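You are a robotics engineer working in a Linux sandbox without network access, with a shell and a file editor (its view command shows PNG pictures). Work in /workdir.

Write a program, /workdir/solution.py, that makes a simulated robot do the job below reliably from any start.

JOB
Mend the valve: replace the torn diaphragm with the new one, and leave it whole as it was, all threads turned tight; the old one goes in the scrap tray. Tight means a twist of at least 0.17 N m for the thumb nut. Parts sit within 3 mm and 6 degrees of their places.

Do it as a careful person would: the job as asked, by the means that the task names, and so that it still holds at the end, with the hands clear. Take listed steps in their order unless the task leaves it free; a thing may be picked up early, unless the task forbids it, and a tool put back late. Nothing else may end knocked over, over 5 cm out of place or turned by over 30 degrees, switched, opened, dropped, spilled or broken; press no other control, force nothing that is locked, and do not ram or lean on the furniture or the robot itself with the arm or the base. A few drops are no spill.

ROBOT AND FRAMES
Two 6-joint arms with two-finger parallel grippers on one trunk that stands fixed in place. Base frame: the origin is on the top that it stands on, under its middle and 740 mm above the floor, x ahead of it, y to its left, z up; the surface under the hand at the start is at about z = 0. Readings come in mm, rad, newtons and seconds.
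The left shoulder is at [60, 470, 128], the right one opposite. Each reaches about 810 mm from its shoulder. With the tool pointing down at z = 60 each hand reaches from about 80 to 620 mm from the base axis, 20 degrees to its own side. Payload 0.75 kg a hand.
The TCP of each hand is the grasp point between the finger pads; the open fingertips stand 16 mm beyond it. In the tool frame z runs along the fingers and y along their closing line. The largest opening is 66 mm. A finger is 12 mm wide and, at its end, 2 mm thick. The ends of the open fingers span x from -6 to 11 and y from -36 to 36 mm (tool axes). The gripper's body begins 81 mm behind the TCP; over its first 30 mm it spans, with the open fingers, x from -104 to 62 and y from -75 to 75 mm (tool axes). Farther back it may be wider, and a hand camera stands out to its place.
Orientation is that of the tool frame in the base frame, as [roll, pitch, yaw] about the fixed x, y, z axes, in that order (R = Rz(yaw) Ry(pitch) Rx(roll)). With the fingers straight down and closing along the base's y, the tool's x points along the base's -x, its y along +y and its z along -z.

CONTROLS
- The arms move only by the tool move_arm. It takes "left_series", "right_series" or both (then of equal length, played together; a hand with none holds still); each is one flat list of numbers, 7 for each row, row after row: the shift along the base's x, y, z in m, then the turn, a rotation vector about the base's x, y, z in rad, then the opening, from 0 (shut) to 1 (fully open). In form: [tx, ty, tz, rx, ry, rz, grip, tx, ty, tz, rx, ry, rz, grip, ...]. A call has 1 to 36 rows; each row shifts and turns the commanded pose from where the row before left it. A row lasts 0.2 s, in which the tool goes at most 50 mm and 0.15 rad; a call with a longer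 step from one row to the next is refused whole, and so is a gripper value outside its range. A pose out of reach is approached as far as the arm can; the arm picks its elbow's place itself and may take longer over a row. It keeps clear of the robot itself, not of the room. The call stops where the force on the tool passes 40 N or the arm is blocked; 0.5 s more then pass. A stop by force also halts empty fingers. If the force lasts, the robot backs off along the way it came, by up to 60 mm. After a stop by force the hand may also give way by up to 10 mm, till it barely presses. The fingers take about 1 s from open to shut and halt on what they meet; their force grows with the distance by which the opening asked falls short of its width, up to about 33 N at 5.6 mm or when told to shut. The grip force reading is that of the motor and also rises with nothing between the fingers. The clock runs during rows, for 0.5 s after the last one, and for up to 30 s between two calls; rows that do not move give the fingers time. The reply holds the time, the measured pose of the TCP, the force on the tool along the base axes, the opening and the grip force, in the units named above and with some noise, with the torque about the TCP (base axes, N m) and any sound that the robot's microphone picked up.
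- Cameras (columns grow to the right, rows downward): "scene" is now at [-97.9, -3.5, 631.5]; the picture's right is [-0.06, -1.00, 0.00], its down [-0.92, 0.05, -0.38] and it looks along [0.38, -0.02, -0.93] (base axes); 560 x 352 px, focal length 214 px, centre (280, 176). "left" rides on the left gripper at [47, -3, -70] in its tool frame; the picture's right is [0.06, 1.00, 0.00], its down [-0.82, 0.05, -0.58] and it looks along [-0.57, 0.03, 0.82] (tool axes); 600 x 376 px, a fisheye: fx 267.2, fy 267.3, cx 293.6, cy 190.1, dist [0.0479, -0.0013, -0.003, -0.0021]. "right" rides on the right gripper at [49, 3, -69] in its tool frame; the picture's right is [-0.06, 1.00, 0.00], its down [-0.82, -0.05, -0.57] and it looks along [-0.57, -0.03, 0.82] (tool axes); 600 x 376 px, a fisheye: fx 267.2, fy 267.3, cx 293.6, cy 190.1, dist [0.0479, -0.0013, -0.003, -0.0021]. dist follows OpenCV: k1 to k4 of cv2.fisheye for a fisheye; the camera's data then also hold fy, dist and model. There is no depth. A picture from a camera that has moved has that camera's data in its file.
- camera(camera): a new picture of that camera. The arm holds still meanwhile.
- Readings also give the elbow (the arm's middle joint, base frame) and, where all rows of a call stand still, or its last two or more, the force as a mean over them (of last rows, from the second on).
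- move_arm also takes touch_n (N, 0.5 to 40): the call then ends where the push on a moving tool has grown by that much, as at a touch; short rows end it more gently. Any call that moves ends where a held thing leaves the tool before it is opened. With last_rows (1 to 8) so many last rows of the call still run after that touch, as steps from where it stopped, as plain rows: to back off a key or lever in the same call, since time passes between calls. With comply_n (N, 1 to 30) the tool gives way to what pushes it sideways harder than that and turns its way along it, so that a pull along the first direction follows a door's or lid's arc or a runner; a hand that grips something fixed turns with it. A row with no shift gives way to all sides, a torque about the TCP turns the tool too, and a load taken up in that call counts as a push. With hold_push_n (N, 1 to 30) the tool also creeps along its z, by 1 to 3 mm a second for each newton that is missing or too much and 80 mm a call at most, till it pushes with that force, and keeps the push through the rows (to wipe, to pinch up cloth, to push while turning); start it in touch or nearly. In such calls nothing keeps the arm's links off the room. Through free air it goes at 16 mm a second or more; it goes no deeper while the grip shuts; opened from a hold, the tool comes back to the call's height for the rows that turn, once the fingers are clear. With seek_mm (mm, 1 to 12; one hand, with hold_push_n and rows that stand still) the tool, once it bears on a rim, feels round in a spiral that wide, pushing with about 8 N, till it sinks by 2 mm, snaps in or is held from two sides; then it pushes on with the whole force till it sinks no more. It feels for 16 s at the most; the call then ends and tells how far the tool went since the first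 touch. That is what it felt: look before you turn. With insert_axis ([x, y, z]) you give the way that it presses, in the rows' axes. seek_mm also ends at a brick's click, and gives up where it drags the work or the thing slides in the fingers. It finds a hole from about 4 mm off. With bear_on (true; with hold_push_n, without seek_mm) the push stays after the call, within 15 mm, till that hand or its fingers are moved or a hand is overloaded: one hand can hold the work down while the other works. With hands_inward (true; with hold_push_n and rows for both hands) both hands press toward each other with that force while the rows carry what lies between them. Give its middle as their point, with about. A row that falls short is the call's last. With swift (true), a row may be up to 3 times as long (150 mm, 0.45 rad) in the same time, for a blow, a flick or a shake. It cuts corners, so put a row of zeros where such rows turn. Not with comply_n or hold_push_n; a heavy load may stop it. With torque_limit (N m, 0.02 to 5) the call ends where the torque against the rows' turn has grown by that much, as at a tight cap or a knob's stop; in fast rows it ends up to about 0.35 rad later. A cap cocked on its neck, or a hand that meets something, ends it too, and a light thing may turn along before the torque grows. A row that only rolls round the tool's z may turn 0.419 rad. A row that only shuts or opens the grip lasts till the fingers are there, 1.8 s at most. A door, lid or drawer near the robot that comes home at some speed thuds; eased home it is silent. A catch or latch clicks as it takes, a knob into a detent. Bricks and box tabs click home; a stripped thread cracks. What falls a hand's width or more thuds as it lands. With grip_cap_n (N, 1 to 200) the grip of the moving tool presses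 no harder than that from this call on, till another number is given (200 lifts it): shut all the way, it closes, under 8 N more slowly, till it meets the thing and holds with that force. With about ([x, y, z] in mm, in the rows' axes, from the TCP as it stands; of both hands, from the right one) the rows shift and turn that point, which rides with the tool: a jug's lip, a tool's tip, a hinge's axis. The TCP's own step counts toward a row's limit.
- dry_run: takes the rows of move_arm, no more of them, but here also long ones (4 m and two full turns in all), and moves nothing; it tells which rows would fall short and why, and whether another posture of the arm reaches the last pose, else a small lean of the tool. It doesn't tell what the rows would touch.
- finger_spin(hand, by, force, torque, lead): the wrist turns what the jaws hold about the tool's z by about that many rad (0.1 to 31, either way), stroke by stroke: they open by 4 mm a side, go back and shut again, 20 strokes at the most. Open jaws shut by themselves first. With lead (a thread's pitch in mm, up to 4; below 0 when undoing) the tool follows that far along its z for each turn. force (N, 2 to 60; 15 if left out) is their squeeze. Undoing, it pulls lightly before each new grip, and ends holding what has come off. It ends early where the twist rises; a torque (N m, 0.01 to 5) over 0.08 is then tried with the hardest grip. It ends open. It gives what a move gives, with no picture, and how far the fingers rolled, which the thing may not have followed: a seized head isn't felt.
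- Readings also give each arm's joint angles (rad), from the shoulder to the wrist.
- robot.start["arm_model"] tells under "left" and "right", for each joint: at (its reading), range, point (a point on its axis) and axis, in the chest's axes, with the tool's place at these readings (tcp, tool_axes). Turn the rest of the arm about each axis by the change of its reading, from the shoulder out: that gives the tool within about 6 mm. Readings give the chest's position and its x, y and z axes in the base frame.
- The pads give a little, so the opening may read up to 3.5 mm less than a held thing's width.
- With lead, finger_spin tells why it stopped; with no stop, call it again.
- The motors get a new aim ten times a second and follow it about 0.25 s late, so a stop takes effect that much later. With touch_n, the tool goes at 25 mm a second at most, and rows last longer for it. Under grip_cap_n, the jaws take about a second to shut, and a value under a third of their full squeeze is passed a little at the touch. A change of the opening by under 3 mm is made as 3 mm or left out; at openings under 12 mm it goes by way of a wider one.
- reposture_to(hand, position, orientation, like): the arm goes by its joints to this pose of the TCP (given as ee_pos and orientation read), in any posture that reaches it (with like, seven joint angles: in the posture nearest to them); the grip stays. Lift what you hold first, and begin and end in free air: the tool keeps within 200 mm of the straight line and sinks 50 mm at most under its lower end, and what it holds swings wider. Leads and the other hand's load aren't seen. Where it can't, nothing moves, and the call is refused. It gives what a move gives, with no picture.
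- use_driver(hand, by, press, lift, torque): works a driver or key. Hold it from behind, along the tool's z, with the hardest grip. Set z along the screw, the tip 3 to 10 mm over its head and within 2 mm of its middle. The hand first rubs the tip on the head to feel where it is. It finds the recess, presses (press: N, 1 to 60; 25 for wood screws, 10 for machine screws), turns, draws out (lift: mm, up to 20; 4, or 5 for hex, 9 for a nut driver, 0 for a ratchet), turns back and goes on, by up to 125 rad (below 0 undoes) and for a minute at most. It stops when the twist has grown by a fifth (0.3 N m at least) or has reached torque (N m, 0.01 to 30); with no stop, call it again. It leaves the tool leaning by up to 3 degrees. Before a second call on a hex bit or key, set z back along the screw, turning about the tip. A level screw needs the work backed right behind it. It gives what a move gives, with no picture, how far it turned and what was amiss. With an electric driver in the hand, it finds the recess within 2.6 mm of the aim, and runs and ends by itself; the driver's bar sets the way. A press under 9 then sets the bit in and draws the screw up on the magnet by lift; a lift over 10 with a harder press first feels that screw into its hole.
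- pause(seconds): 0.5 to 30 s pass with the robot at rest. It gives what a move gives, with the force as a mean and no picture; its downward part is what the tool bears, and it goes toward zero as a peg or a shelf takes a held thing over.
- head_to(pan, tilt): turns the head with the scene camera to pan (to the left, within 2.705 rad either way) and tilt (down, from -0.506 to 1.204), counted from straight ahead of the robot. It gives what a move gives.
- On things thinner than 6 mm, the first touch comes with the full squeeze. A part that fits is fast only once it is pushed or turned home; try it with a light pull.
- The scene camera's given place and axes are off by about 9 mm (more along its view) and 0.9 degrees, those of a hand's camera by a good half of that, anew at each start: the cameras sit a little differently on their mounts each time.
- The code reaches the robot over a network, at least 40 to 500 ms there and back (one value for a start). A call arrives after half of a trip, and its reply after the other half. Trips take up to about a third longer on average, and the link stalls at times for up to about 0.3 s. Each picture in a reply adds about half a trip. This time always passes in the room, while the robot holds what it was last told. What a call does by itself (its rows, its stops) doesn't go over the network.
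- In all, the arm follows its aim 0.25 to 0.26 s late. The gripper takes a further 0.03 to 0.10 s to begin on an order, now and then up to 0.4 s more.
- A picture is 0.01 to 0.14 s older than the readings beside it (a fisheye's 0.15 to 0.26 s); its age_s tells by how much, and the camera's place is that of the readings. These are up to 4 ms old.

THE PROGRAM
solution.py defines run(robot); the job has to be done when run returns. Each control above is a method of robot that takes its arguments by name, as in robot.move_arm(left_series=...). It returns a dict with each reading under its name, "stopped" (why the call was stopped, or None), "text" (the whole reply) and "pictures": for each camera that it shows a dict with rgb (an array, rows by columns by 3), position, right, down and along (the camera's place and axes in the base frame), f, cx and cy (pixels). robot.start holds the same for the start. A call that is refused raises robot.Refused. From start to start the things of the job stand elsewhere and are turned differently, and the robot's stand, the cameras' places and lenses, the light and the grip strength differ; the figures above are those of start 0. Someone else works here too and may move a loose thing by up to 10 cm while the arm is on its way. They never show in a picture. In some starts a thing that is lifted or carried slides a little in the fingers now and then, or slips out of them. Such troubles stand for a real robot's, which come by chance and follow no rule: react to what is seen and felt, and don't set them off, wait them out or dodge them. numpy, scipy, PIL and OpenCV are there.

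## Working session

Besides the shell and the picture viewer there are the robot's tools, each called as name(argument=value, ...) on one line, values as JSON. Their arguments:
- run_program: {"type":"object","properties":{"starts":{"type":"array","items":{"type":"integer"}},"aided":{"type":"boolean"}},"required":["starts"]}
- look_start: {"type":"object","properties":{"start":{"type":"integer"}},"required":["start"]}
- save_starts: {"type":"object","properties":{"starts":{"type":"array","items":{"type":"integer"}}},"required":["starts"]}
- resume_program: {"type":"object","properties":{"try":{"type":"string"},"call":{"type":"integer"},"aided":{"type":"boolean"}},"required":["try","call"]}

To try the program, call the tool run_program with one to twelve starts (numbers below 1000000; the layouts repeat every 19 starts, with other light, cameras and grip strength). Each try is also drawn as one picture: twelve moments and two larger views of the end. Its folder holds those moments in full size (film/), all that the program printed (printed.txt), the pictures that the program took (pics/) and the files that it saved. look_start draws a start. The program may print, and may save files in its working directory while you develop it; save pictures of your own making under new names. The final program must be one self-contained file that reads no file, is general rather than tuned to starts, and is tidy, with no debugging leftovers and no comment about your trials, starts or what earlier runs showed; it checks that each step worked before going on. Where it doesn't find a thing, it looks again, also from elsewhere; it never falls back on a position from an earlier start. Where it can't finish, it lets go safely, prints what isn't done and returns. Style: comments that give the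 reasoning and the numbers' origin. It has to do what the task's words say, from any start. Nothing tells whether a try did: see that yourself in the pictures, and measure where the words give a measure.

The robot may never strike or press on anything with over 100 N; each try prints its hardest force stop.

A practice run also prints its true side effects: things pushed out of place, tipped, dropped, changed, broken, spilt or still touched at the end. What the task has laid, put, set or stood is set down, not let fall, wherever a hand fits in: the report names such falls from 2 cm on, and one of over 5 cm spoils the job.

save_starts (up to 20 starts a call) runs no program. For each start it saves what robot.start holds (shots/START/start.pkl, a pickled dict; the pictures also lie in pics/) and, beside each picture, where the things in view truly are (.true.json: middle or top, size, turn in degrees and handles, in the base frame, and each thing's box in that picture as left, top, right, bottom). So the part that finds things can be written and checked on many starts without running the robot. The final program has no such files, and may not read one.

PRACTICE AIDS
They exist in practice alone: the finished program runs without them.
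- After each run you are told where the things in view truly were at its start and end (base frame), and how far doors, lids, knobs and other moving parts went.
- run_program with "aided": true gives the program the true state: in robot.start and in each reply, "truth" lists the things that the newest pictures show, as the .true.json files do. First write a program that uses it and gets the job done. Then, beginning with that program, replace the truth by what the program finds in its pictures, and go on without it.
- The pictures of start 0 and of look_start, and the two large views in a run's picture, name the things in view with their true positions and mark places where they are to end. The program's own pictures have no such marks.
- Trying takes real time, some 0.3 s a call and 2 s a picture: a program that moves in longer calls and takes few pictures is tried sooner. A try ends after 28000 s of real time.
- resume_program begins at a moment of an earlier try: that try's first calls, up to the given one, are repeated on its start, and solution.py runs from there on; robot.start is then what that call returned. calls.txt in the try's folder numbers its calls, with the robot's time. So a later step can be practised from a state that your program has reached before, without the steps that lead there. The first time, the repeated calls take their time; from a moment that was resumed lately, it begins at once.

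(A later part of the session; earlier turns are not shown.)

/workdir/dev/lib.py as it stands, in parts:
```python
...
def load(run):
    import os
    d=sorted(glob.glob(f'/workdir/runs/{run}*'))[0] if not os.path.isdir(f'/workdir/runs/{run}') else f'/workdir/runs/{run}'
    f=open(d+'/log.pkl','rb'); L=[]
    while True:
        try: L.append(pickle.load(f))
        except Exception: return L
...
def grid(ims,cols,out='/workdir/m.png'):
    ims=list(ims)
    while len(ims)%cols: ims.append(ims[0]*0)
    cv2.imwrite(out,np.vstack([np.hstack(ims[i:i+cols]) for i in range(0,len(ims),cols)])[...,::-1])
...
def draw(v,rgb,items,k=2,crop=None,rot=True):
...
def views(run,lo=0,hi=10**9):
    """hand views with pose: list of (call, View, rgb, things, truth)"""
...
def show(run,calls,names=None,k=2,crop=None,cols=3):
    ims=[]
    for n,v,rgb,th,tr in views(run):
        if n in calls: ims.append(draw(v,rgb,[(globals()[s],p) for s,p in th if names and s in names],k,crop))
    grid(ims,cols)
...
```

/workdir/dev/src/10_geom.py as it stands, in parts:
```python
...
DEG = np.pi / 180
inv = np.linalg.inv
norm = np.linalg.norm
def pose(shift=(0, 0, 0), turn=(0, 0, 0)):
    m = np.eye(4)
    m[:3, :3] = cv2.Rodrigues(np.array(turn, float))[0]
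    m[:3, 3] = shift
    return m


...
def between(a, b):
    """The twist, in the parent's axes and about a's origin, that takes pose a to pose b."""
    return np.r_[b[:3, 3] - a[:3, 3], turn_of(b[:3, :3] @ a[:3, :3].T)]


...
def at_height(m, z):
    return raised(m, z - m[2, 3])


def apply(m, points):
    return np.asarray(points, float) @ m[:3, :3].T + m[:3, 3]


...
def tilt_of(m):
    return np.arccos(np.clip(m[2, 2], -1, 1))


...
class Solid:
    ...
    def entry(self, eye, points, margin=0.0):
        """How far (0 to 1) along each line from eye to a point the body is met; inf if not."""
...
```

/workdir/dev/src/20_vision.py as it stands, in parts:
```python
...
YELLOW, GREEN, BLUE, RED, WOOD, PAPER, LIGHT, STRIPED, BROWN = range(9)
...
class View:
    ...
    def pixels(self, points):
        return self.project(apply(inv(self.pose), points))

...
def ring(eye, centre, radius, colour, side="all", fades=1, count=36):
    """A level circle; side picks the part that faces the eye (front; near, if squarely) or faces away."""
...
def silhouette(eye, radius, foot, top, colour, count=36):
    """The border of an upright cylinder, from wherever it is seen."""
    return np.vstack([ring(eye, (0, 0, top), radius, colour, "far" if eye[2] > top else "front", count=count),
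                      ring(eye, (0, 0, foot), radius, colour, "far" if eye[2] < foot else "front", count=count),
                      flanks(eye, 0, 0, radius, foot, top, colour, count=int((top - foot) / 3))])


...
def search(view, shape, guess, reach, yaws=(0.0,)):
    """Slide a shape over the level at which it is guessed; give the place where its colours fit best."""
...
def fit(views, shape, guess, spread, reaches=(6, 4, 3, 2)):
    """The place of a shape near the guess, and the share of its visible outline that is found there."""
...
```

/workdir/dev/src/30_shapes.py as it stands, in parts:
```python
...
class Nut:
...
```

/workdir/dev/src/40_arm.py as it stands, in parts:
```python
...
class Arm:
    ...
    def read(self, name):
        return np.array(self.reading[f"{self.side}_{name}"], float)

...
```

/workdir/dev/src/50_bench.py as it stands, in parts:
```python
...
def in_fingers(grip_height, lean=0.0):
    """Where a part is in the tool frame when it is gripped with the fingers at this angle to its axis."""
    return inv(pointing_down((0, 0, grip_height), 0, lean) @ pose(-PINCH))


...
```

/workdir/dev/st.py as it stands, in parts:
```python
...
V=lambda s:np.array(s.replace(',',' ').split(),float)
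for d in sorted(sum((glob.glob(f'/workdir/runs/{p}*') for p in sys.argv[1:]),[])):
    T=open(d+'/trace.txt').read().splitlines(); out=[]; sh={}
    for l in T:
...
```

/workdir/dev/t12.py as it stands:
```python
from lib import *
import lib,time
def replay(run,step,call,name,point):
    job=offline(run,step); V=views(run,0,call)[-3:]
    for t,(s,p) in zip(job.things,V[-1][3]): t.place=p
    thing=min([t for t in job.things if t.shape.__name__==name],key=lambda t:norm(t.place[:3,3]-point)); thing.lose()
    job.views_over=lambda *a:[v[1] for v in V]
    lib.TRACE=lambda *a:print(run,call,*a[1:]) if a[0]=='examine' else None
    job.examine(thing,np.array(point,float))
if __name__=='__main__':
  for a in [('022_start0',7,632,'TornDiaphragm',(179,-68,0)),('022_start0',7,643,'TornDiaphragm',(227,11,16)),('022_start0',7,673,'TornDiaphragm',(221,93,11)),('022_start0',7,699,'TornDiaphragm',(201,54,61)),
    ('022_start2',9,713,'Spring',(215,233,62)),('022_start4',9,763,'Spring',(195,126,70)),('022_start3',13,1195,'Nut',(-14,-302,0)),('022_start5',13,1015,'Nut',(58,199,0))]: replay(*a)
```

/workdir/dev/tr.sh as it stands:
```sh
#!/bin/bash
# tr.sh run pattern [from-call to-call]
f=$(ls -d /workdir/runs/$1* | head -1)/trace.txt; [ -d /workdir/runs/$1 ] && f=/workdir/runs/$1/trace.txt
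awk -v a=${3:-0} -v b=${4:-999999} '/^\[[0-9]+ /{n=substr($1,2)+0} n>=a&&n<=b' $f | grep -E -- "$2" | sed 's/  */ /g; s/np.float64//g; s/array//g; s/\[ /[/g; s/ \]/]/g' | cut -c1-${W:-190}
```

```bash
cd /workdir/dev; cp -r src src_v2; python3 st.py 023 | cut -c1-250; for r in 0 1 2 4 8; do ./tr.sh 023_start$r WRUNG | cut -d' ' -f4- | tr '\n' ';'; echo; done
```

```text
023_start0 [1604 2261s] t mouths 7 seeks 1 {'h:thum': 0.6, 'm:thum': 0.74, 'h:bonn': 1.0, 'm:bonn': 0.08, 'h:spri': 0.76, 'm:spri': 0.73, 'h:torn': 0.77, 'm:scra': 1.0, 'm:torn': 0.84, 'm:new ': 0.92, 'h:new ': 0.9}
  [729 966s] TROUBLE the bonnet is not where it was
  [787 1042s] TROUBLE the thumb nut slipped out of the fingers
  918 hold thumb nut [ 4. -1. -5. -0. -3. -0.] sh 0.761 err [-2.  0.  1.] tilt 131
  [1010 1370s] TROUBLE the thumb nut does not come to stand upright
023_start1 [1639 2402s] t mouths 7 seeks 0 {'h:thum': 0.6, 'm:thum': 0.87, 'h:bonn': 1.0, 'm:bonn': 1.0, 'h:spri': 0.67, 'm:spri': 0.71, 'h:torn': 0.69, 'm:scra': 1.0, 'm:torn': 0.96, 'm:new ': 1.0, 'h:new ': 0.9}
023_start2 [1386 2086s] t mouths 7 seeks 2 {'h:thum': 0.59, 'm:thum': 0.82, 'h:bonn': 0.98, 'm:bonn': 0.98, 'h:spri': 0.72, 'm:spri': 0.78, 'h:torn': 0.85, 'm:scra': 1.0, 'm:torn': 0.88, 'm:new ': 0.97, 'h:new ': 0.85}
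  [660 993s] TROUBLE the hand could not bring the new diaphragm to its p
  702 hold spring [-3. -0.  3. -0. -1. -0.] sh 0.724 err [0. 0. 1.] tilt 3
  768 hold thumb nut [ -4.   0.  -1.  -0. -24.  -0.] sh 0.65 err [-0. -0.  1.] tilt 1
  890 hold thumb nut [ -1.  -0.  -2.  -0. -11.  -0.] sh 0.59 err [-0.  0.  2.] tilt 1
023_start4 [1287 2089s] t mouths 7 seeks 0 {'h:thum': 0.61, 'm:thum': 0.82, 'h:bonn': 0.98, 'm:bonn': 1.0, 'h:spri': 0.73, 'm:spri': 0.79, 'h:torn': 0.85, 'm:scra': 1.0, 'm:torn': 1.0, 'm:new ': 1.0, 'h:new ': 0.94}
  589 hold torn diaphragm [ 3.  0. -3. -0.  0.  1.] sh 0.86 err [0. 1. 4.] tilt 0
023_start5 [1163 1791s] t mouths 4 seeks 1 {'h:thum': 0.62, 'm:thum': 0.06, 'h:bonn': 1.0, 'm:bonn': 1.0, 'h:spri': 0.74, 'm:spri': 0.75, 'h:torn': 0.79, 'm:scra': 1.0, 'm:torn': 0.89, 'm:new ': 1.0, 'h:new ': 0.94}
  718 hold spring [-2. -1.  3.  0. -1.  0.] sh 0.741 err [1. 0. 1.] tilt 4
  781 hold thumb nut [ -2.   0.  -3.   0. -23.   0.] sh 0.65 err [-0. -1.  1.] tilt 1
  [803 1233s] TROUBLE the thumb nut did not stay in its place
  [864 1326s] TROUBLE the thumb nut is nowhere to be seen
023_start6 [882 1430s] tr mouths 3 seeks 0 {'h:thum': 0.6, 'm:thum': 0.81, 'h:bonn': 0.96, 'm:bonn': 1.0, 'h:spri': 0.79, 'm:spri': 0.57, 'h:torn': 0.9, 'm:scra': 1.0, 'm:torn': 0.88, 'm:new ': 1.0, 'h:new ': 0.96}
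  [692 1123s] TROUBLE the spring slipped out of the fingers
  [787 1259s] TROUBLE the thumb nut slipped out of the fingers
  [872 1402s] TROUBLE neither hand can get at the thumb nut
023_start7  mouths 0 seeks 0 {'h:thum': 0.63, 'm:thum': 0.81}
  [273 418s] TROUBLE the fingers came off a nut
  [575 807s] TROUBLE a nut is not on its stud
  [605 850s] TROUBLE the thumb nut is nowhere to be seen
023_start8 [1386 2414s] t mouths 7 seeks 0 {'h:thum': 0.63, 'm:thum': 0.85, 'h:bonn': 0.98, 'm:bonn': 1.0, 'h:spri': 0.61, 'm:spri': 0.75, 'h:torn': 0.83, 'm:scra': 1.0, 'm:torn': 0.97, 'm:new ': 1.0, 'h:new ': 0.89}
  645 hold spring [-3.  0.  3. -1. -1. -0.] sh 0.967 err [ 3.  2. -2.] tilt 2
[0.22 0.31] 2 0.025;[0.28 0.33] 1 0.025;[0.24 0.32] 2 0.025;[0.26 0.31] 2 0.025;
[0.25 0.3] 4 0.028;[0.22 0.28] 153 0.028;[0.24 0.3] 4 0.028;[0.27 0.31] 4 0.028;
[0.27 0.29] 4 0.023;[0.28 0.3] 4 0.023;[0.23 0.25] 5 0.023;[0.26 0.3] 4 0.023;
[0.29 0.33] 9 0.028;[0.22 0.24] 2 0.028;[0.23 0.32] 4 0.028;[0.23 0.32] 4 0.028;
[0.27 0.31] 5 0.032;[0.24 0.33] 3 0.032;[0.24 0.3] 4 0.032;[0.29 0.35] 4 0.032;
```

View /workdir/runs/023_start1/film.png

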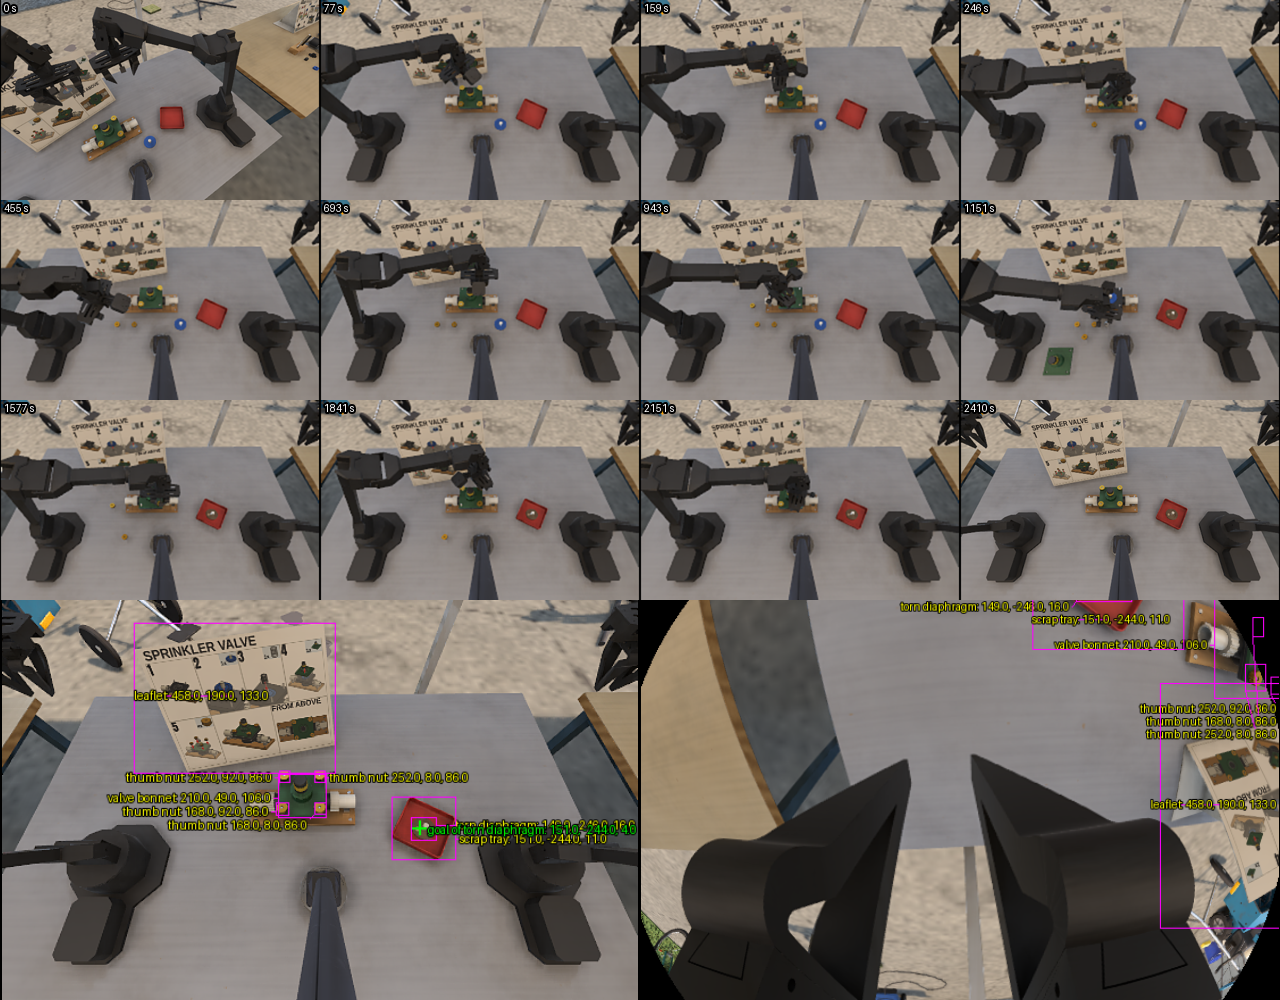

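```bash
cd /workdir/dev && W=125 ./tr.sh 023_start7 'stroke|gauge|TROUBLE|calibrated|mount|reply' 0 300 | grep -E -v '^\[([5-9][0-9]|1[0-9][0-9]|2[0-4][0-9]) ' | head -30; python3 - <<'EOF'
from lib import *
L=load('023_start7')
for e in L:
    if 262<=e[0]<=274 and e[1]=='move_arm':
        r=e[3]; rows=np.array(e[2]['left_series']).reshape(-1,7)
        print(e[0],len(rows),(rows[:,:3].sum(0)*1000).round(1),(rows[:,3:6].sum(0)/DEG).round(1),r['left_ee_pos'],r['left_wrist_force'],r['left_width'],np.array(r['left_joint angles'])[[4,5,6]])
print(L[0][3]['arm_model']['left']['range'])
EOF
```

```text
[17 29s] mount right [6.51 3.84 -10.94 -0.15 0.2 0.03] 1.0
[24 41s] calibrated [-0.99 0.19 -0.21 3.76 -0.16 -3.42] [-4.85 9.52 1.21] [0.33 -0.21 0.17 -0.05 0.11 0.06]
[34 60s] mount left [1.26 0.56 0.68 -0.14 0.13 -0.25] 1.0
[41 70s] calibrated [-1.08 -0.39 0.06 2.93 1.29 3.23] [-3.44 14.62 0.55] [-0.03 -0.09 0.12 -0.2 0.04 0.02]
[45 77s] gauge [0. 0. 0.] [0.45 0.31 0.75] 0.981 TRUE [202 142 85] yaw -90.0 tilt 0 mine [201.8 142.2 85.5]
[49 81s] gauge [0.45 0.31 0.75] [0.51 0.12 0.52] 1.0 TRUE [202 142 85] yaw -90.0 tilt 0 mine [202.3 142.5 86.2]
[252 382s] stroke 82.39 82.388 [1.44 0.25 23.36] 23.8 [-0.8 4.4 8.4] -0.047 TRUE [118 58 90] yaw -179.0 tilt 0 m
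[255 388s] stroke 82.619 82.879 [3.47 -0.11 23.79] 23.8 [-2.1 6.2 7.1] -0.041 TRUE [118 58 90] yaw -96.0 tilt 0 mi
[257 391s] stroke 82.849 81.869 [1.96 0.05 23.52] 22.3 [-2.8 0.5 6.4] -0.035 TRUE [118 58 91] yaw -27.0 tilt 0 mi
[259 395s] stroke 83.076 81.958 [4.87 -0.02 23.68] 22.3 [-3. 9.2 9.5] -0.052 TRUE [118 58 91] yaw 61.0 tilt 0 min
[261 399s] stroke 83.304 82.066 [4.39 0.14 23.12] 22.3 [-3. 9. 8.] -0.043 TRUE [118 58 91] yaw 152.0 tilt 0 mi
[263 402s] stroke 83.532 82.131 [4.35 -0.03 22.88] 22.3 [-3.2 6.6 7.8] -0.035 TRUE [118 58 91] yaw -120.0 tilt 0 m
[265 406s] stroke 83.76 82.09 [3.15 0.22 22.75] 22.3 [-3.1 4.3 8.2] -0.019 TRUE [118 58 92] yaw -30.0 tilt 1 mi
[267 410s] stroke 83.988 82.315 [5.17 0.01 23.22] 22.3 [-2.2 7. 9.1] -0.026 TRUE [118 58 92] yaw 62.0 tilt 0 min
[270 413s] gauge [0.1 -0.02 6.] [-0.48 0.47 6.77] 0.782 TRUE [118 58 92] yaw 49.0 tilt 0 mine [118.3 57.8 91.5]
[273 418s] reply move_arm {'stopped': 'stopped in row 5 (left hand): the held thing left the tool; the commanded pose is now 
[273 418s] TROUBLE the fingers came off a nut
[278 424s] gauge [-0.48 0.47 6.77] [-0.17 0.08 5.07] 0.887 TRUE [118 58 91] yaw -38.0 tilt 0 mine [117.7 58.3 92.3]
[282 428s] gauge [-0.17 0.08 5.07] [-0.09 -0.03 5.75] 0.673 TRUE [118 58 91] yaw -38.0 tilt 0 mine [118. 57.9 90.6]
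[287 435s] stroke 83.747 82.402 [1.83 0.51 24.61] 23.8 [-1.2 6.1 0.5] -0.016 TRUE [118 58 92] yaw 45.0 tilt 0 min
[293 444s] stroke 83.975 82.476 [1.66 -0. 24.07] 23.8 [-1. 4.9 6.6] -0.048 TRUE [118 58 92] yaw 128.0 tilt 2 mi
[296 448s] gauge [-0.09 -0.03 6.] [-0.2 -0.19 6.21] 0.727 TRUE [118 58 92] yaw 129.0 tilt 0 mine [118.1 57.8 91.5]
262 5 [0. 0. 0.] [  4.9  -0.6 -83. ] [121.0, 55.1, 103.5] [-0.5, 3.9, -1.8] 31.3 [-0.05  1.24  1.41]
263 5 [0. 0. 0.] [-5.   0.5 83. ] [117.7, 55.6, 104.0] [-3.2, 6.6, 7.8] 22.3 [-0.05  1.24  2.85]
264 5 [0. 0. 0.] [  5.   -0.5 -83. ] [121.0, 54.6, 104.0] [-0.6, 2.2, -0.1] 31.3 [-0.05  1.23  1.41]
265 5 [0. 0. 0.] [-5.3  0.7 83. ] [117.7, 54.5, 104.1] [-3.1, 4.3, 8.2] 22.3 [-0.05  1.23  2.85]
266 5 [0. 0. 0.] [  5.3  -0.7 -83. ] [121.1, 55.5, 103.7] [-0.3, 2.0, 0.1] 31.3 [-0.05  1.24  1.41]
267 5 [0. 0. 0.] [-5.   0.8 83. ] [117.8, 56.5, 104.8] [-2.2, 7.0, 9.1] 22.3 [-0.05  1.23  2.85]
268 5 [0. 0. 0.] [  5.   -0.8 -83. ] [121.3, 55.5, 103.2] [0.2, -1.1, -0.3] 31.7 [-0.05  1.23  1.41]
269 1 [0. 0. 0.] [0. 0. 0.] [121.2, 55.5, 103.2] [-1.0, -0.7, -0.1] 31.7 [-0.05  1.23  1.41]
271 2 [-3.7 -1.3  2.5] [ 0.1  0.  -1.2] [119.1, 55.2, 103.9] [0.2, 1.1, -1.7] 31.3 [-0.05  1.24  1.39]
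272 2 [ 0.1 -0.8  1.8] [-0.1 -0.   0.5] [119.3, 54.3, 106.8] [-0.4, 2.6, -0.5] 31.3 [-0.05  1.25  1.39]
273 5 [0. 0. 0.] [-4.9  0.8 83. ] [104.5, 44.9, 109.3] [-0.5, 0.1, 0.9] 0.0 [-0.04  1.23  2.84]
274 2 [0. 0. 0.] [0. 0. 0.] [98.5, 44.0, 109.4] [-1.8, 0.0, 2.3] 11.5 [-0.04  1.23  2.84]
[[-3.05433, 3.05433], [-1.81514, 1.22173], [0.0, 0.0], [0.03491, 3.10669], [-3.05433, 3.05433], [-1.8326, 2.19911], [-3.05433, 3.05433]]
```

```bash
cd /workdir/dev && W=125 ./tr.sh 023_start7 'stroke|gauge|TROUBLE|reply|STEP' 300 580 | grep -B4 TROUBLE | cut -c1-120; python3 - <<'EOF'
from lib import *
show('023_start7',[270,282],['Nut'],3,(200,150,400,330),2)
EOF
```

```text
[493 713s] stroke 83.101 62.577 [3.05 -0.32 22.57] 22.3 [0.1 -2. 0.1] -0.043 TRUE [202 58 91] yaw 113.0 tilt 0 mi
[495 716s] stroke 83.275 63.101 [3.71 -0.27 22.02] 22.7 [1. -3.1 0.3] 0.002 TRUE [202 58 91] yaw 159.0 tilt 0 mi
[509 732s] stroke 83.45 63.103 [0.73 -0.07 24.86] 23.8 [3. -3.6 -1.3] -0.083 TRUE [202 58 91] yaw -139.0 tilt 0 m
[523 747s] stroke 83.625 62.812 [2.23 0.8 26.76] 23.4 [1. -3.8 -4.3] -0.02 TRUE [202 59 94] yaw -81.0 tilt 0 mi
[525 750s] TROUBLE the fingers came off a nut
[530 756s] gauge [-0.48 0.59 5.8] [0.21 -0.02 6.12] 0.943 TRUE [202 58 92] yaw -115.0 tilt 0 mine [201.7 58.8 91.3]
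[535 761s] gauge [0.21 -0.02 6.12] [0.06 0.05 5.86] 0.927 TRUE [202 58 92] yaw -115.0 tilt 0 mine [202.4 58.2 91.6]
[548 776s] TROUBLE the fingers came off a nut
[553 782s] gauge [0.06 0.05 5.86] [0.3 -0.52 6.6] 0.943 TRUE [202 58 92] yaw -113.0 tilt 0 mine [202.2 58.2 91.4]
[557 786s] gauge [0.3 -0.52 6.6] [0.04 -0.07 5.87] 0.927 TRUE [202 58 92] yaw -113.0 tilt 0 mine [202.5 57.6 92.1]
[570 801s] TROUBLE the fingers came off a nut
[575 807s] gauge [0.04 -0.07 5.87] [1.42 -0.55 8.47] 0.135 TRUE [191 70 90] yaw -135.0 tilt 90 mine [202.2 58.1 91.4]
[575 807s] TROUBLE a nut is not on its stud
```

View /workdir/m.png

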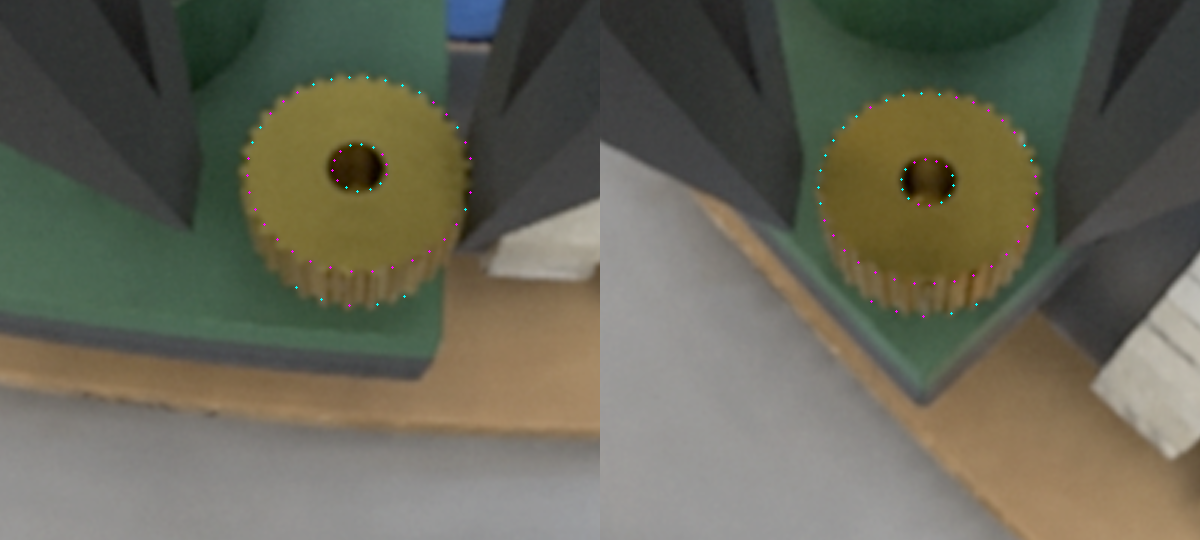

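```bash
cd /workdir/dev && cat > mv.py <<'EOF'
# mv.py run from to [name]: moves
from lib import *
L=load(sys.argv[1]); nm=sys.argv[4] if len(sys.argv)>4 else None
for e in L:
    if int(sys.argv[2])<=e[0]<=int(sys.argv[3]) and e[1]=='move_arm':
        r=e[3]; s='left' if 'left_series' in e[2] else 'right'; rows=np.array(e[2][s+'_series']).reshape(-1,7); tr=''
        if nm:
            T=[t for t in r.get('truth',[]) if nm in t['name'] and 'centre' in t]
            if T: t=min(T,key=lambda t:norm(np.subtract(t['centre'],r[s+'_ee_pos']))); tr=[int(x) for x in t['centre']+[t['yaw'],t['tilt']]]
        print(*[str(x).replace('  ',' ').replace('  ',' ').replace(',','') for x in (e[0],len(rows),(rows[:,:3].sum(0)*1000).round(1),(rows[:,3:6].sum(0)/DEG).round(1),r[s+'_ee_pos'],'F',r[s+'_wrist_force'],r[s+'_width'],round(r[s+'_joint angles'][6]/DEG,1),tr)])
EOF
python3 mv.py 023_start7 495 502 nut; python3 mv.py 023_start7 522 525 nut; python3 mv.py 023_start7 545 548 nut; python3 mv.py 023_start7 568 571 nut; ./tr.sh 023_start7 settle 495 572
```

```text
495 4 [0. 0. 0.] [-3.1 1.5 63.8] [197.5 52.4 103.1] F [1.0 -3.1 0.3] 22.7 -111.4 [202 58 91 159 0]
496 4 [0. 0. 0.] [ 3.1 -1.5 -63.8] [197.6 53.0 102.1] F [1.4 -0.1 -0.9] 31.7 -174.6 [202 58 91 157 0]
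497 2 [0.8 2. 2.7] [ 0.6 0.8 -1.1] [197.6 52.9 102.1] F [1.2 0.0 0.1] 31.7 -175.4 [202 58 91 157 0]
498 2 [1. 1.5 2.7] [ 0.4 0.7 -0.4] [196.1 56.5 102.3] F [-0.6 1.3 -0.7] 31.7 -175.3 [202 58 91 159 0]
499 2 [ 2.6 -2. 2.6] [-0.5 -0.1 -0.5] [196.0 56.5 102.3] F [0.6 2.0 -0.8] 31.7 -175.3 [202 58 91 159 0]
500 2 [ 2.7 -1.9 2.7] [-0.5 -0.1 -0.5] [196.5 55.3 103.9] F [0.7 2.6 -2.0] 31.7 -175.2 [202 58 91 159 0]
501 2 [ 2.6 -2.2 0.8] [-0.7 -0.2 -0.6] [196.6 55.3 104.0] F [1.0 1.5 -0.4] 31.7 -175.2 [202 58 91 159 0]
502 2 [ 2.2 -0.9 0.7] [-0.3 -0.1 -0.6] [197.1 54.5 104.9] F [-0.1 1.0 -0.7] 31.3 -175.2 [202 58 91 159 0]
522 2 [ 1. 2.7 -0.2] [ 0.3 1.2 -0.3] [197.3 53.4 105.5] F [1.3 -1.3 -1.1] 31.0 -175.2 [202 58 91 -144 0]
523 4 [0. 0. 0.] [-2.5 -0.5 63.8] [198.7 52.7 108.3] F [1.0 -3.8 -4.3] 23.4 -111.9 [202 59 94 -81 0]
524 4 [0. 0. 0.] [ 2.5 0.5 -63.8] [197.1 53.2 106.4] F [2.2 -3.1 -0.4] 31.7 -174.9 [202 58 92 -117 0]
525 4 [0. 0. 0.] [-2.4 0.7 63.8] [191.4 52.9 108.0] F [-2.2 -0.2 0.5] 22.3 -111.9 [202 58 92 -116 0]
545 2 [ 1.7 1.8 -1.1] [ 0.3 0.1 -0.4] [198.5 53.3 106.1] F [1.3 -2.7 0.1] 31.3 -175.0 [202 58 92 -125 0]
546 2 [ 0.1 1.2 -1.1] [ 0. 0.8 -0.5] [198.6 53.3 106.1] F [1.2 -2.9 -0.2] 31.3 -175.0 [202 58 92 -125 0]
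547 2 [-0. 1.1 -1.1] [ 0. 0.8 -0.5] [197.1 53.6 105.3] F [1.3 -3.1 -0.6] 31.3 -175.0 [202 58 92 -125 0]
548 4 [0. 0. 0.] [ 1.1 1.8 63.9] [192.6 52.6 110.3] F [0.5 -3.0 -4.1] 22.3 -113.7 [202 58 96 -108 1]
568 2 [ 0.8 3.3 -0.8] [ 0.8 0.2 -0.5] [197.6 52.2 106.0] F [1.1 -2.0 -0.7] 31.7 -175.3 [202 58 92 -115 0]
569 2 [ 1.1 2. -0.7] [ 0.4 0.1 -0.5] [197.6 52.3 106.0] F [0.8 -3.5 0.1] 31.7 -175.3 [202 58 92 -115 0]
570 4 [0. 0. 0.] [ 0.6 2.1 63.8] [198.4 54.4 113.0] F [-0.5 1.9 2.9] 23.8 -112.9 [199 61 99 -55 2]
571 2 [0. 0. 0.] [0. 0. 0.] [198.0 55.0 111.6] F [-1.3 2.6 -1.9] 35.6 -112.5 [191 70 90 -135 90]
[508 730s] settle 12 [0.57 2.02 -1.11 -0.2 0.51 -0.41]
[522 745s] settle 12 [1.4 1.01 -0.53 -0.64 0.52 -0.39]
[532 759s] settle 2 [0.38 -0.64 1.18 -0.2 0.31 -0.43]
[547 774s] settle 12 [1.5 0.9 -0.32 0.48 0.64 -0.56]
[554 784s] settle 1 [0.29 -0.94 -2.77 0.82 0.39 -0.01]
[569 799s] settle 12 [1.18 1.79 -0.78 1.18 0.57 -0.34]
```

```bash
cd /workdir/dev && cat > slips.py <<'EOF'
from lib import *
for d in sorted(sum((glob.glob(f'/workdir/runs/{p}*') for p in sys.argv[1:]),[])):
    if 'left the tool' not in open(d+'/trace.txt').read(): continue
    L=[e for e in load(d[14:]) if e[1]=='move_arm']
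    for i,e in enumerate(L):
        if 'left the tool' in (e[3].get('stopped') or ''):
            s='left' if 'left_series' in e[2] else 'right'; p=L[i-1][3]; n=len(e[2][s+'_series'])//7
            T=[t for t in p.get('truth',[]) if 'centre' in t]
            if not T: print(d[14:],e[0],e[3][s+'_ee_pos'],e[3][s+'_width']); continue
            t=min(T,key=lambda t:norm(np.subtract(t['centre'],p[s+'_ee_pos'])+(0,0,15))); old=[u['centre'] for u in T if u is not t]
            f=lambda r:[[int(x) for x in u['centre']+[u['tilt']]] for u in r.get('truth',[]) if u['name']==t['name'] and 'centre' in u and all(norm(np.subtract(u['centre'],o))>3 for o in old)]
            print(d[14:],e[0],t['name'],'from',[int(x) for x in t['centre']],'row',e[3]['stopped'].split()[3],'/',n,'tcp',np.int32(e[3][s+'_ee_pos']),'w',p[s+'_width'],e[3][s+'_width'],'then',f(e[3]),f(L[min(i+1,len(L)-1)][3]))
EOF
python3 slips.py 016 022 023
```

```text
016_start0 812 thumb nut from [125, 121, 163] row 9 / 32 tcp [173 107 185] w 22.3 0.0 then [[-51, 107, 12, 88]] [[-51, 107, 12, 88]]
022_start0 615 torn diaphragm from [176, -59, 121] row 2 / 2 tcp [179 -56 141] w 10.3 0.0 then [[180, -62, 13, 140]] [[180, -62, 13, 139]]
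022_start3 1179 thumb nut from [-23, -298, 42] row 5 / 5 tcp [ -17 -289  107] w 23.5 0.0 then [[-23, -296, 8, 0]] [[-23, -296, 8, 0]]
023_start0 787 thumb nut from [201, 287, 42] row 7 / 7 tcp [207 284 132] w 23.6 0.0 then [[202, 285, 8, 0]] [[202, 285, 8, 0]]
023_start0 812 thumb nut from [202, 285, 127] row 11 / 11 tcp [292 129 139] w 22.3 0.0 then [[338, 200, 8, 180]] [[338, 200, 8, 180]]
023_start0 1237 thumb nut from [144, 43, 37] row 7 / 10 tcp [151  39 131] w 23.1 0.0 then [[144, 40, 8, 0]] [[144, 40, 8, 0]]
023_start6 692 valve spring from [128, 270, 120] row 7 / 9 tcp [267 168 131] w 19.1 0.0 then [[215, 207, 13, 0]] [[215, 207, 13, 0]]
023_start6 787 thumb nut from [186, 231, 41] row 6 / 7 tcp [192 228 129] w 22.3 0.0 then [[177, 268, 8, 180]] [[177, 268, 8, 180]]
023_start7 273 thumb nut from [118, 58, 92] row 5 / 5 tcp [104  44 109] w 31.3 0.0 then [[118, 58, 91, 0]] [[118, 58, 91, 0]]
```

```bash
cd /workdir/dev && W=175 ./tr.sh 023_start0 'TROUBLE|is \[|carrier|hold' 812 1110 | sed 's/mine.*//; s/thumb nut//' ; W=175 ./tr.sh 023_start6 'TROUBLE|examine|is \[|carrier' 787 872;  W=175 ./tr.sh 023_start5 'TROUBLE|examine|is \[|carrier' 803 864
```

```text
[812 1079s] TROUBLE the  slipped out of the fingers
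[827 1097s] is [0.06 -0.02 -1.] TRUE [338 200 8] yaw -44.0 tilt 180 
[827 1097s] carrier left 183.047 4124.485
[838 1118s] hold  [-1.52 -0.09 0.76 -0.13 -2.02 -0.] 0.659 [0.83 -0.01 4.22] TRUE [336 201 39] yaw -43.0 tilt 179 
[844 1129s] hold  [-0.89 0.21 2.28 -0.05 0.31 0.] 0.795 [-0.06 0.2 6.5] TRUE [260 298 32] yaw 146.0 tilt 135 
[866 1159s] is [0.01 0.01 -1.] TRUE [249 295 8] yaw 153.0 tilt 180 
[866 1159s] carrier left 165.097 2327.693
[877 1176s] hold  [-0.74 0.13 -0.34 -0.06 2.32 -0.02] 0.75 [5.74 0.12 4.84] TRUE [245 294 38] yaw 152.0 tilt 179 
[882 1185s] hold  [1.01 -0.36 -0.83 -0.11 -1.91 -0.03] 0.775 [6.74 -0.24 4.] TRUE [205 277 34] yaw -18.0 tilt 124 
[903 1211s] is [0.03 -0.03 -1.] TRUE [194 268 8] yaw -2.0 tilt 180 
[903 1211s] carrier left 170.788 2129.776
[914 1228s] hold  [-0.31 0.29 0.72 -0.02 1.13 -0.] 0.667 [3.64 0.26 4.26] TRUE [195 269 41] yaw -1.0 tilt 180 
[918 1232s] hold  [4.48 -0.63 -4.52 -0.11 -2.58 -0.02] 0.761 [8.11 -0.37 -0.26] TRUE [149 240 34] yaw 40.0 tilt 131 
[936 1258s] is [-0.02 -0.01 -1.] TRUE [166 241 8] yaw 29.0 tilt 180 
[936 1258s] carrier left 171.749 2058.288
[943 1271s] hold  [-0.21 -0.14 0.61 -0.26 -2.03 0.03] 0.793 [1.88 -0.14 5.87] TRUE [165 242 41] yaw 28.0 tilt 180 
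[948 1279s] hold  [-0.3 0.49 0.97 0.34 -0.63 -0.03] 0.636 [1.58 0.35 6.84] TRUE [107 246 36] yaw -65.0 tilt 131 
[969 1306s] is [-0.03 0.01 -1.] TRUE [111 265 8] yaw -86.0 tilt 180 
[969 1306s] carrier left 157.368 2315.363
[978 1324s] hold  [0.02 0.29 0.18 0.33 2.45 0.13] 0.744 [6.29 0.24 5.12] TRUE [111 267 40] yaw -86.0 tilt 179 
[981 1329s] hold  [-0.28 0.08 0.13 0.2 1.65 0.07] 0.744 [6.01 0.33 5.26] TRUE [201 274 42] yaw -18.0 tilt 117 
[1002 1356s] is [0. 0. 1.] TRUE [209 298 8] yaw -49.0 tilt 0 
[1002 1356s] carrier left 0.0 599.838
[1010 1370s] hold  [-0.36 0.17 0.19 0.23 -0.36 0.] 0.702 [2.57 0.15 22.96] TRUE [208 299 41] yaw -49.0 tilt 0 
[1010 1370s] TROUBLE the  does not come to stand upright
[1014 1376s] hold  [0.48 -0.18 -1.15 -0.02 -0.34 -0.] 0.918 [3.06 -0.02 21.81] TRUE [293 132 125] yaw -126.0 tilt 1 
[787 1259s] TROUBLE the thumb nut slipped out of the fingers
[800 1279s] examine thumb nut [183.72 262.12 0.] [(([185.73, 263.49, 14.83]), 180, (0.82))]
[800 1279s] is [-0. 0. -1.] TRUE [177 268 8] yaw 173.0 tilt 180 mine [176.5 266.9 7.3]
[800 1279s] carrier left 165.685 2065.18
[837 1346s] examine thumb nut [118.55 263.62 0.] [(([120.02, 265.36, 13.88]), 179, (0.79))]
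[837 1346s] is [0.01 -0.01 -1.] TRUE [111 270 8] yaw -61.0 tilt 180 mine [110.9 268.6 6.4]
[837 1346s] carrier left 179.02 1977.158
[872 1402s] examine thumb nut [145.97 193.5 0.] [(([147.16, 196.28, 12.34]), 178, (0.82))]
[872 1402s] is [0.02 -0.03 -1.] TRUE [139 200 8] yaw -60.0 tilt 180 mine [138.2 199.5 4.8]
[872 1402s] TROUBLE neither hand can get at the thumb nut
[803 1233s] TROUBLE the thumb nut did not stay in its place
[817 1252s] examine thumb nut [285.13 184.73 0.] [(([278.62, 192.64, 10.49]), 82, (0.52))]
[839 1292s] examine thumb nut [124.79 93.36 70.4] []
[850 1307s] examine thumb nut [178.78 75.98 104.17] []
[862 1324s] examine thumb nut [124.65 54.62 71.21] []
[864 1326s] TROUBLE the thumb nut is nowhere to be seen
```

```bash
cd /workdir/dev && cat > t13.py <<'EOF'
from t12 import *
def vis(run,step,call,name,point,k=4):
    got={}
    old=lib.best_of; lib.best_of=lambda f,s:(got.update(f=f),old(f,s))[1]
    replay(run,step,call,name,point); lib.best_of=old; ims=[]
    for n,v,rgb,th,tr in views(run,0,call)[-3:]:
        S=getattr(lib,name); p,s=fit([v],S,got['f'][0][0],(2,2,2,.02,.02,.02)); c=v.size-1-v.pixels(apply(p,(0,0,S.middle))); c=np.clip(c,50,v.size-51).astype(int)
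        ims.append(draw(v,rgb,[(S,p)],k,(c[0]-50,c[1]-50,c[0]+50,c[1]+50))); print(round(s,2),end=' ')
    print(); return ims
if __name__=='__main__':
    grid(vis('023_start5',11,817,'Nut',(285,185,0))+vis('022_start5',13,1015,'Nut',(58,199,0))+vis('023_start6',11,872,'Nut',(146,193,0))[:2],4)
EOF
python3 t13.py
```

```text
023_start5 817 thumb nut [285. 185.   0.] [(array([278.62, 192.64,  10.49]), 82, np.float64(0.52))]
0.55 0.6 0.43 
022_start5 1015 thumb nut [ 58. 199.   0.] [(array([ 60.15, 207.62,   6.6 ]), 49, np.float64(0.72))]
0.76 0.69 0.71 
023_start6 872 thumb nut [146. 193.   0.] [(array([147.16, 196.28,  12.34]), 178, np.float64(0.82))]
0.73 0.87 0.87 
```

View /workdir/m.png

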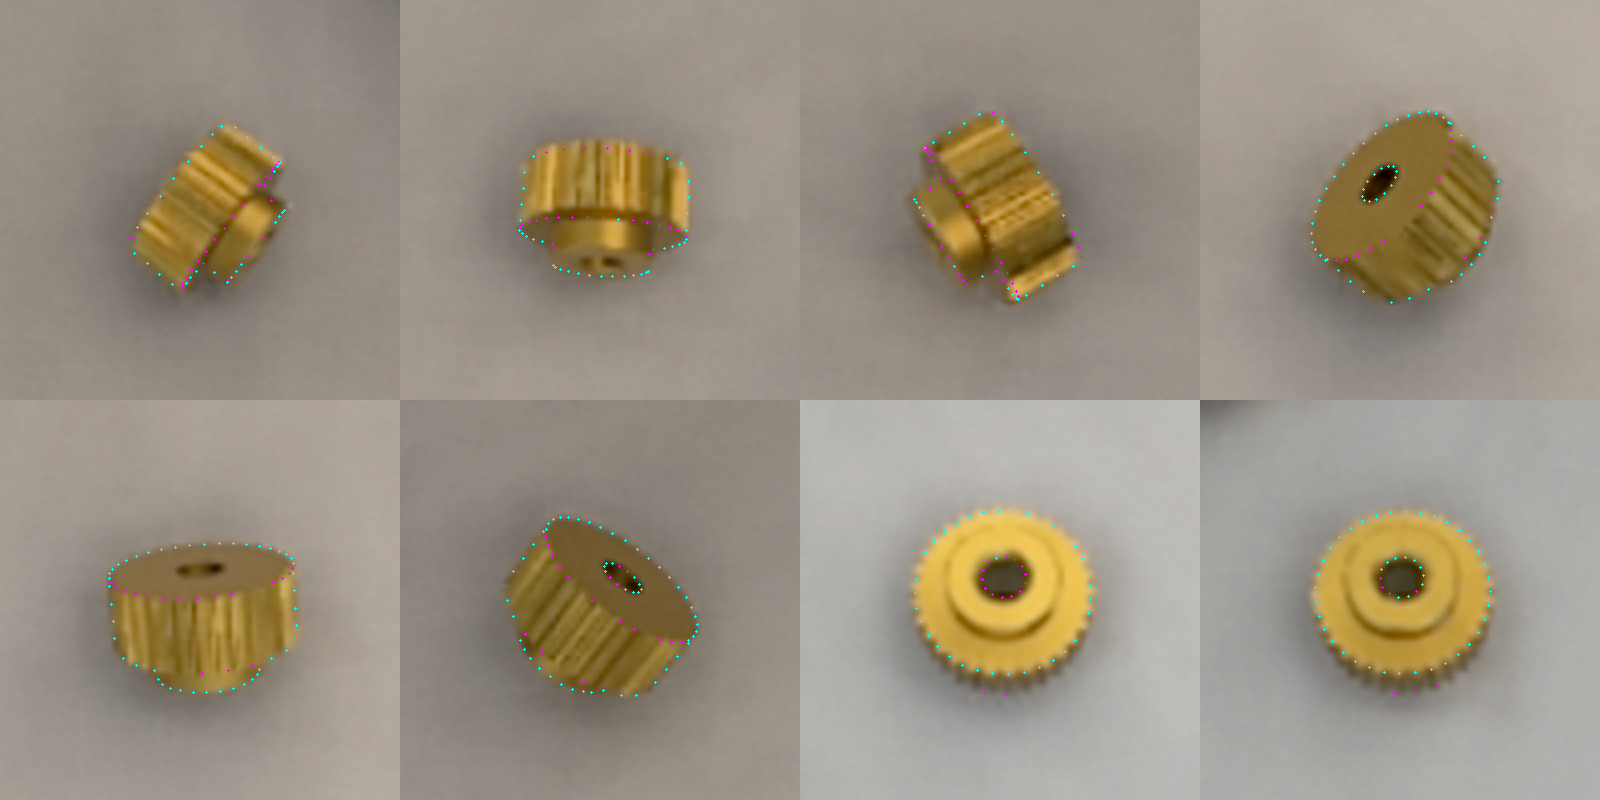

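```bash
cd /workdir/dev && cat > t14.py <<'EOF'
from lib import *
import re
def mk(R,lo=5):
  class N2(Nut):
    @staticmethod
    def outline(eye):
        head, collar = silhouette(eye, R, lo, 15, YELLOW, 48), silhouette(eye, 7, 0, 5, YELLOW, 24)
        rows = [own[np.isinf(other.entry(eye, 2 * own[:, :3] - eye, 0.5))] for own, other in zip((collar, head), Nut.solids)]
        if abs(eye[2] - 10) > 0.4 * norm(eye[:2]):
            rows.append(ring(eye, (0, 0, 15 if eye[2] > 10 else 0), 3.0, YELLOW, fades=-1, count=14))
        return np.vstack(rows)
  return N2
SH=[Nut,mk(12.4),mk(12.2),mk(12.3,5.6)]
for k in (0,1,2,4,5,6,7,8):
    run=f'023_start{k}'; T=open(f'/workdir/runs/{run}/trace.txt').read()
    G={int(m[1]) for m in re.finditer(r'\[(\d+) \d+s\] gauge',T)}; H={int(m[1]) for m in re.finditer(r'\[(\d+) \d+s\] hold thumb',T)}; M={int(m[1]) for m in re.finditer(r'\[(\d+) \d+s\] measure thumb',T)}
    m=re.search(r'\[(\d+) \d+s\] === STEP 15',T); t15=int(m[1]) if m else 1e9
    g=[];h=[];me=[]
    for n,v,rgb,th,tr in views(run):
        tool=v.pose@inv(v.mount); place=min([p for s,p in th if s=='Nut'],key=lambda p:norm((p-tool)[:3,3]))
        if n in G and (n>t15 or place[2,3]==78):
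            r=[fit([v],S,at_height(place,78),(1.5,1.5,1.5,.003,.003,.003)) for S in SH]; g.append([[p[2,3]-78,s] for p,s in r])
        if n in M and tilt_of(place)<.1 and place[2,3]<5:
            r=[fit([v],S,place,(6,6,2,.02,.02,.1)) for S in SH]; me.append([[p[2,3],s] for p,s in r])
        if n in H and tilt_of(place)<.6:
            v.pose=v.mount; r=[fit([v],S,in_fingers(10),(3,1,3,.02,.04,.02)) for S in SH]; h.append([[between(in_fingers(10),p)[4]/DEG,s] for p,s in r])
    f=lambda a:' '.join(f'{x[:,0].mean():+.1f}±{x[:,0].std():.1f}/{x[:,1].min():.2f}' for x in np.array(a).transpose(1,0,2))
    print(k,'G',f(g),'| H',f(h),'| M',f(me))
EOF
python3 t14.py
```

```text
0 G +0.2±0.3/0.73 +0.1±0.3/0.79 +1.4±0.3/0.81 +1.0±0.3/0.78 | H -0.5±0.5/0.58 -0.4±0.5/0.87 -0.5±0.5/0.94 -0.2±0.5/0.92 | M -0.6±0.3/0.87 -0.9±0.4/0.87 +0.5±0.3/0.87 +0.1±0.3/0.87
1 G +0.2±0.5/0.75 +0.2±0.5/0.85 +1.3±0.5/0.87 +1.0±0.5/0.85 | H -0.2±0.5/0.62 -0.5±0.3/0.94 -0.5±0.3/0.96 -0.3±0.3/0.92 | M -0.3±0.3/0.91 -0.6±0.3/0.93 +0.9±0.3/0.93 +0.5±0.3/0.94
2 G +0.1±0.4/0.65 +0.0±0.4/0.75 +1.2±0.4/0.75 +0.8±0.4/0.78 | H -0.5±1.2/0.34 -0.6±0.6/0.63 -0.5±0.6/0.62 -0.5±0.5/0.69 | M -0.8±0.5/0.82 -1.3±0.4/0.82 +0.1±0.4/0.82 -0.5±0.4/0.81
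4 G +0.0±0.3/0.71 -0.1±0.3/0.78 +1.2±0.3/0.78 +0.8±0.3/0.78 | H -0.1±0.4/0.54 -0.3±0.7/0.78 -0.4±0.4/0.79 -0.2±0.4/0.84 | M -0.7±0.3/0.88 -0.9±0.3/0.81 +0.6±0.3/0.81 +0.1±0.3/0.79
5 G -0.1±0.1/0.89 +0.0±0.1/0.84 +1.4±0.1/0.84 +0.9±0.1/0.81 | H -0.1±0.2/0.39 -0.1±0.4/0.71 -0.1±0.5/0.72 +0.1±0.3/0.72 | M -0.1±0.2/0.83 -0.4±0.3/0.85 +1.1±0.2/0.85 +0.7±0.2/0.87
6 G +0.2±0.4/0.93 +0.2±0.3/0.90 +1.6±0.3/0.90 +1.2±0.3/0.91 | H -0.3±0.7/0.57 -0.3±0.6/0.87 -0.4±0.6/0.92 -0.2±0.4/0.90 | M -0.8±0.4/0.87 -1.2±0.3/0.87 +0.3±0.3/0.87 -0.1±0.3/0.87
7 G +0.6±0.1/0.83 +0.6±0.0/0.74 +1.9±0.1/0.74 +1.4±0.1/0.74 | H -0.6±0.4/0.63 -0.3±0.5/0.88 -0.2±0.3/0.94 -0.0±0.3/0.92 | M -0.9±0.3/0.81 -1.5±0.2/0.97 +0.1±0.2/0.97 -0.4±0.1/0.97
8 G +0.0±0.3/0.75 +0.1±0.4/0.88 +1.3±0.4/0.87 +1.0±0.4/0.88 | H -0.0±1.8/0.58 -0.0±1.9/0.91 -0.0±1.9/0.94 +0.2±2.0/0.96 | M -0.2±0.3/0.85 -0.4±0.3/0.88 +1.0±0.3/0.88 +0.6±0.3/0.87
```

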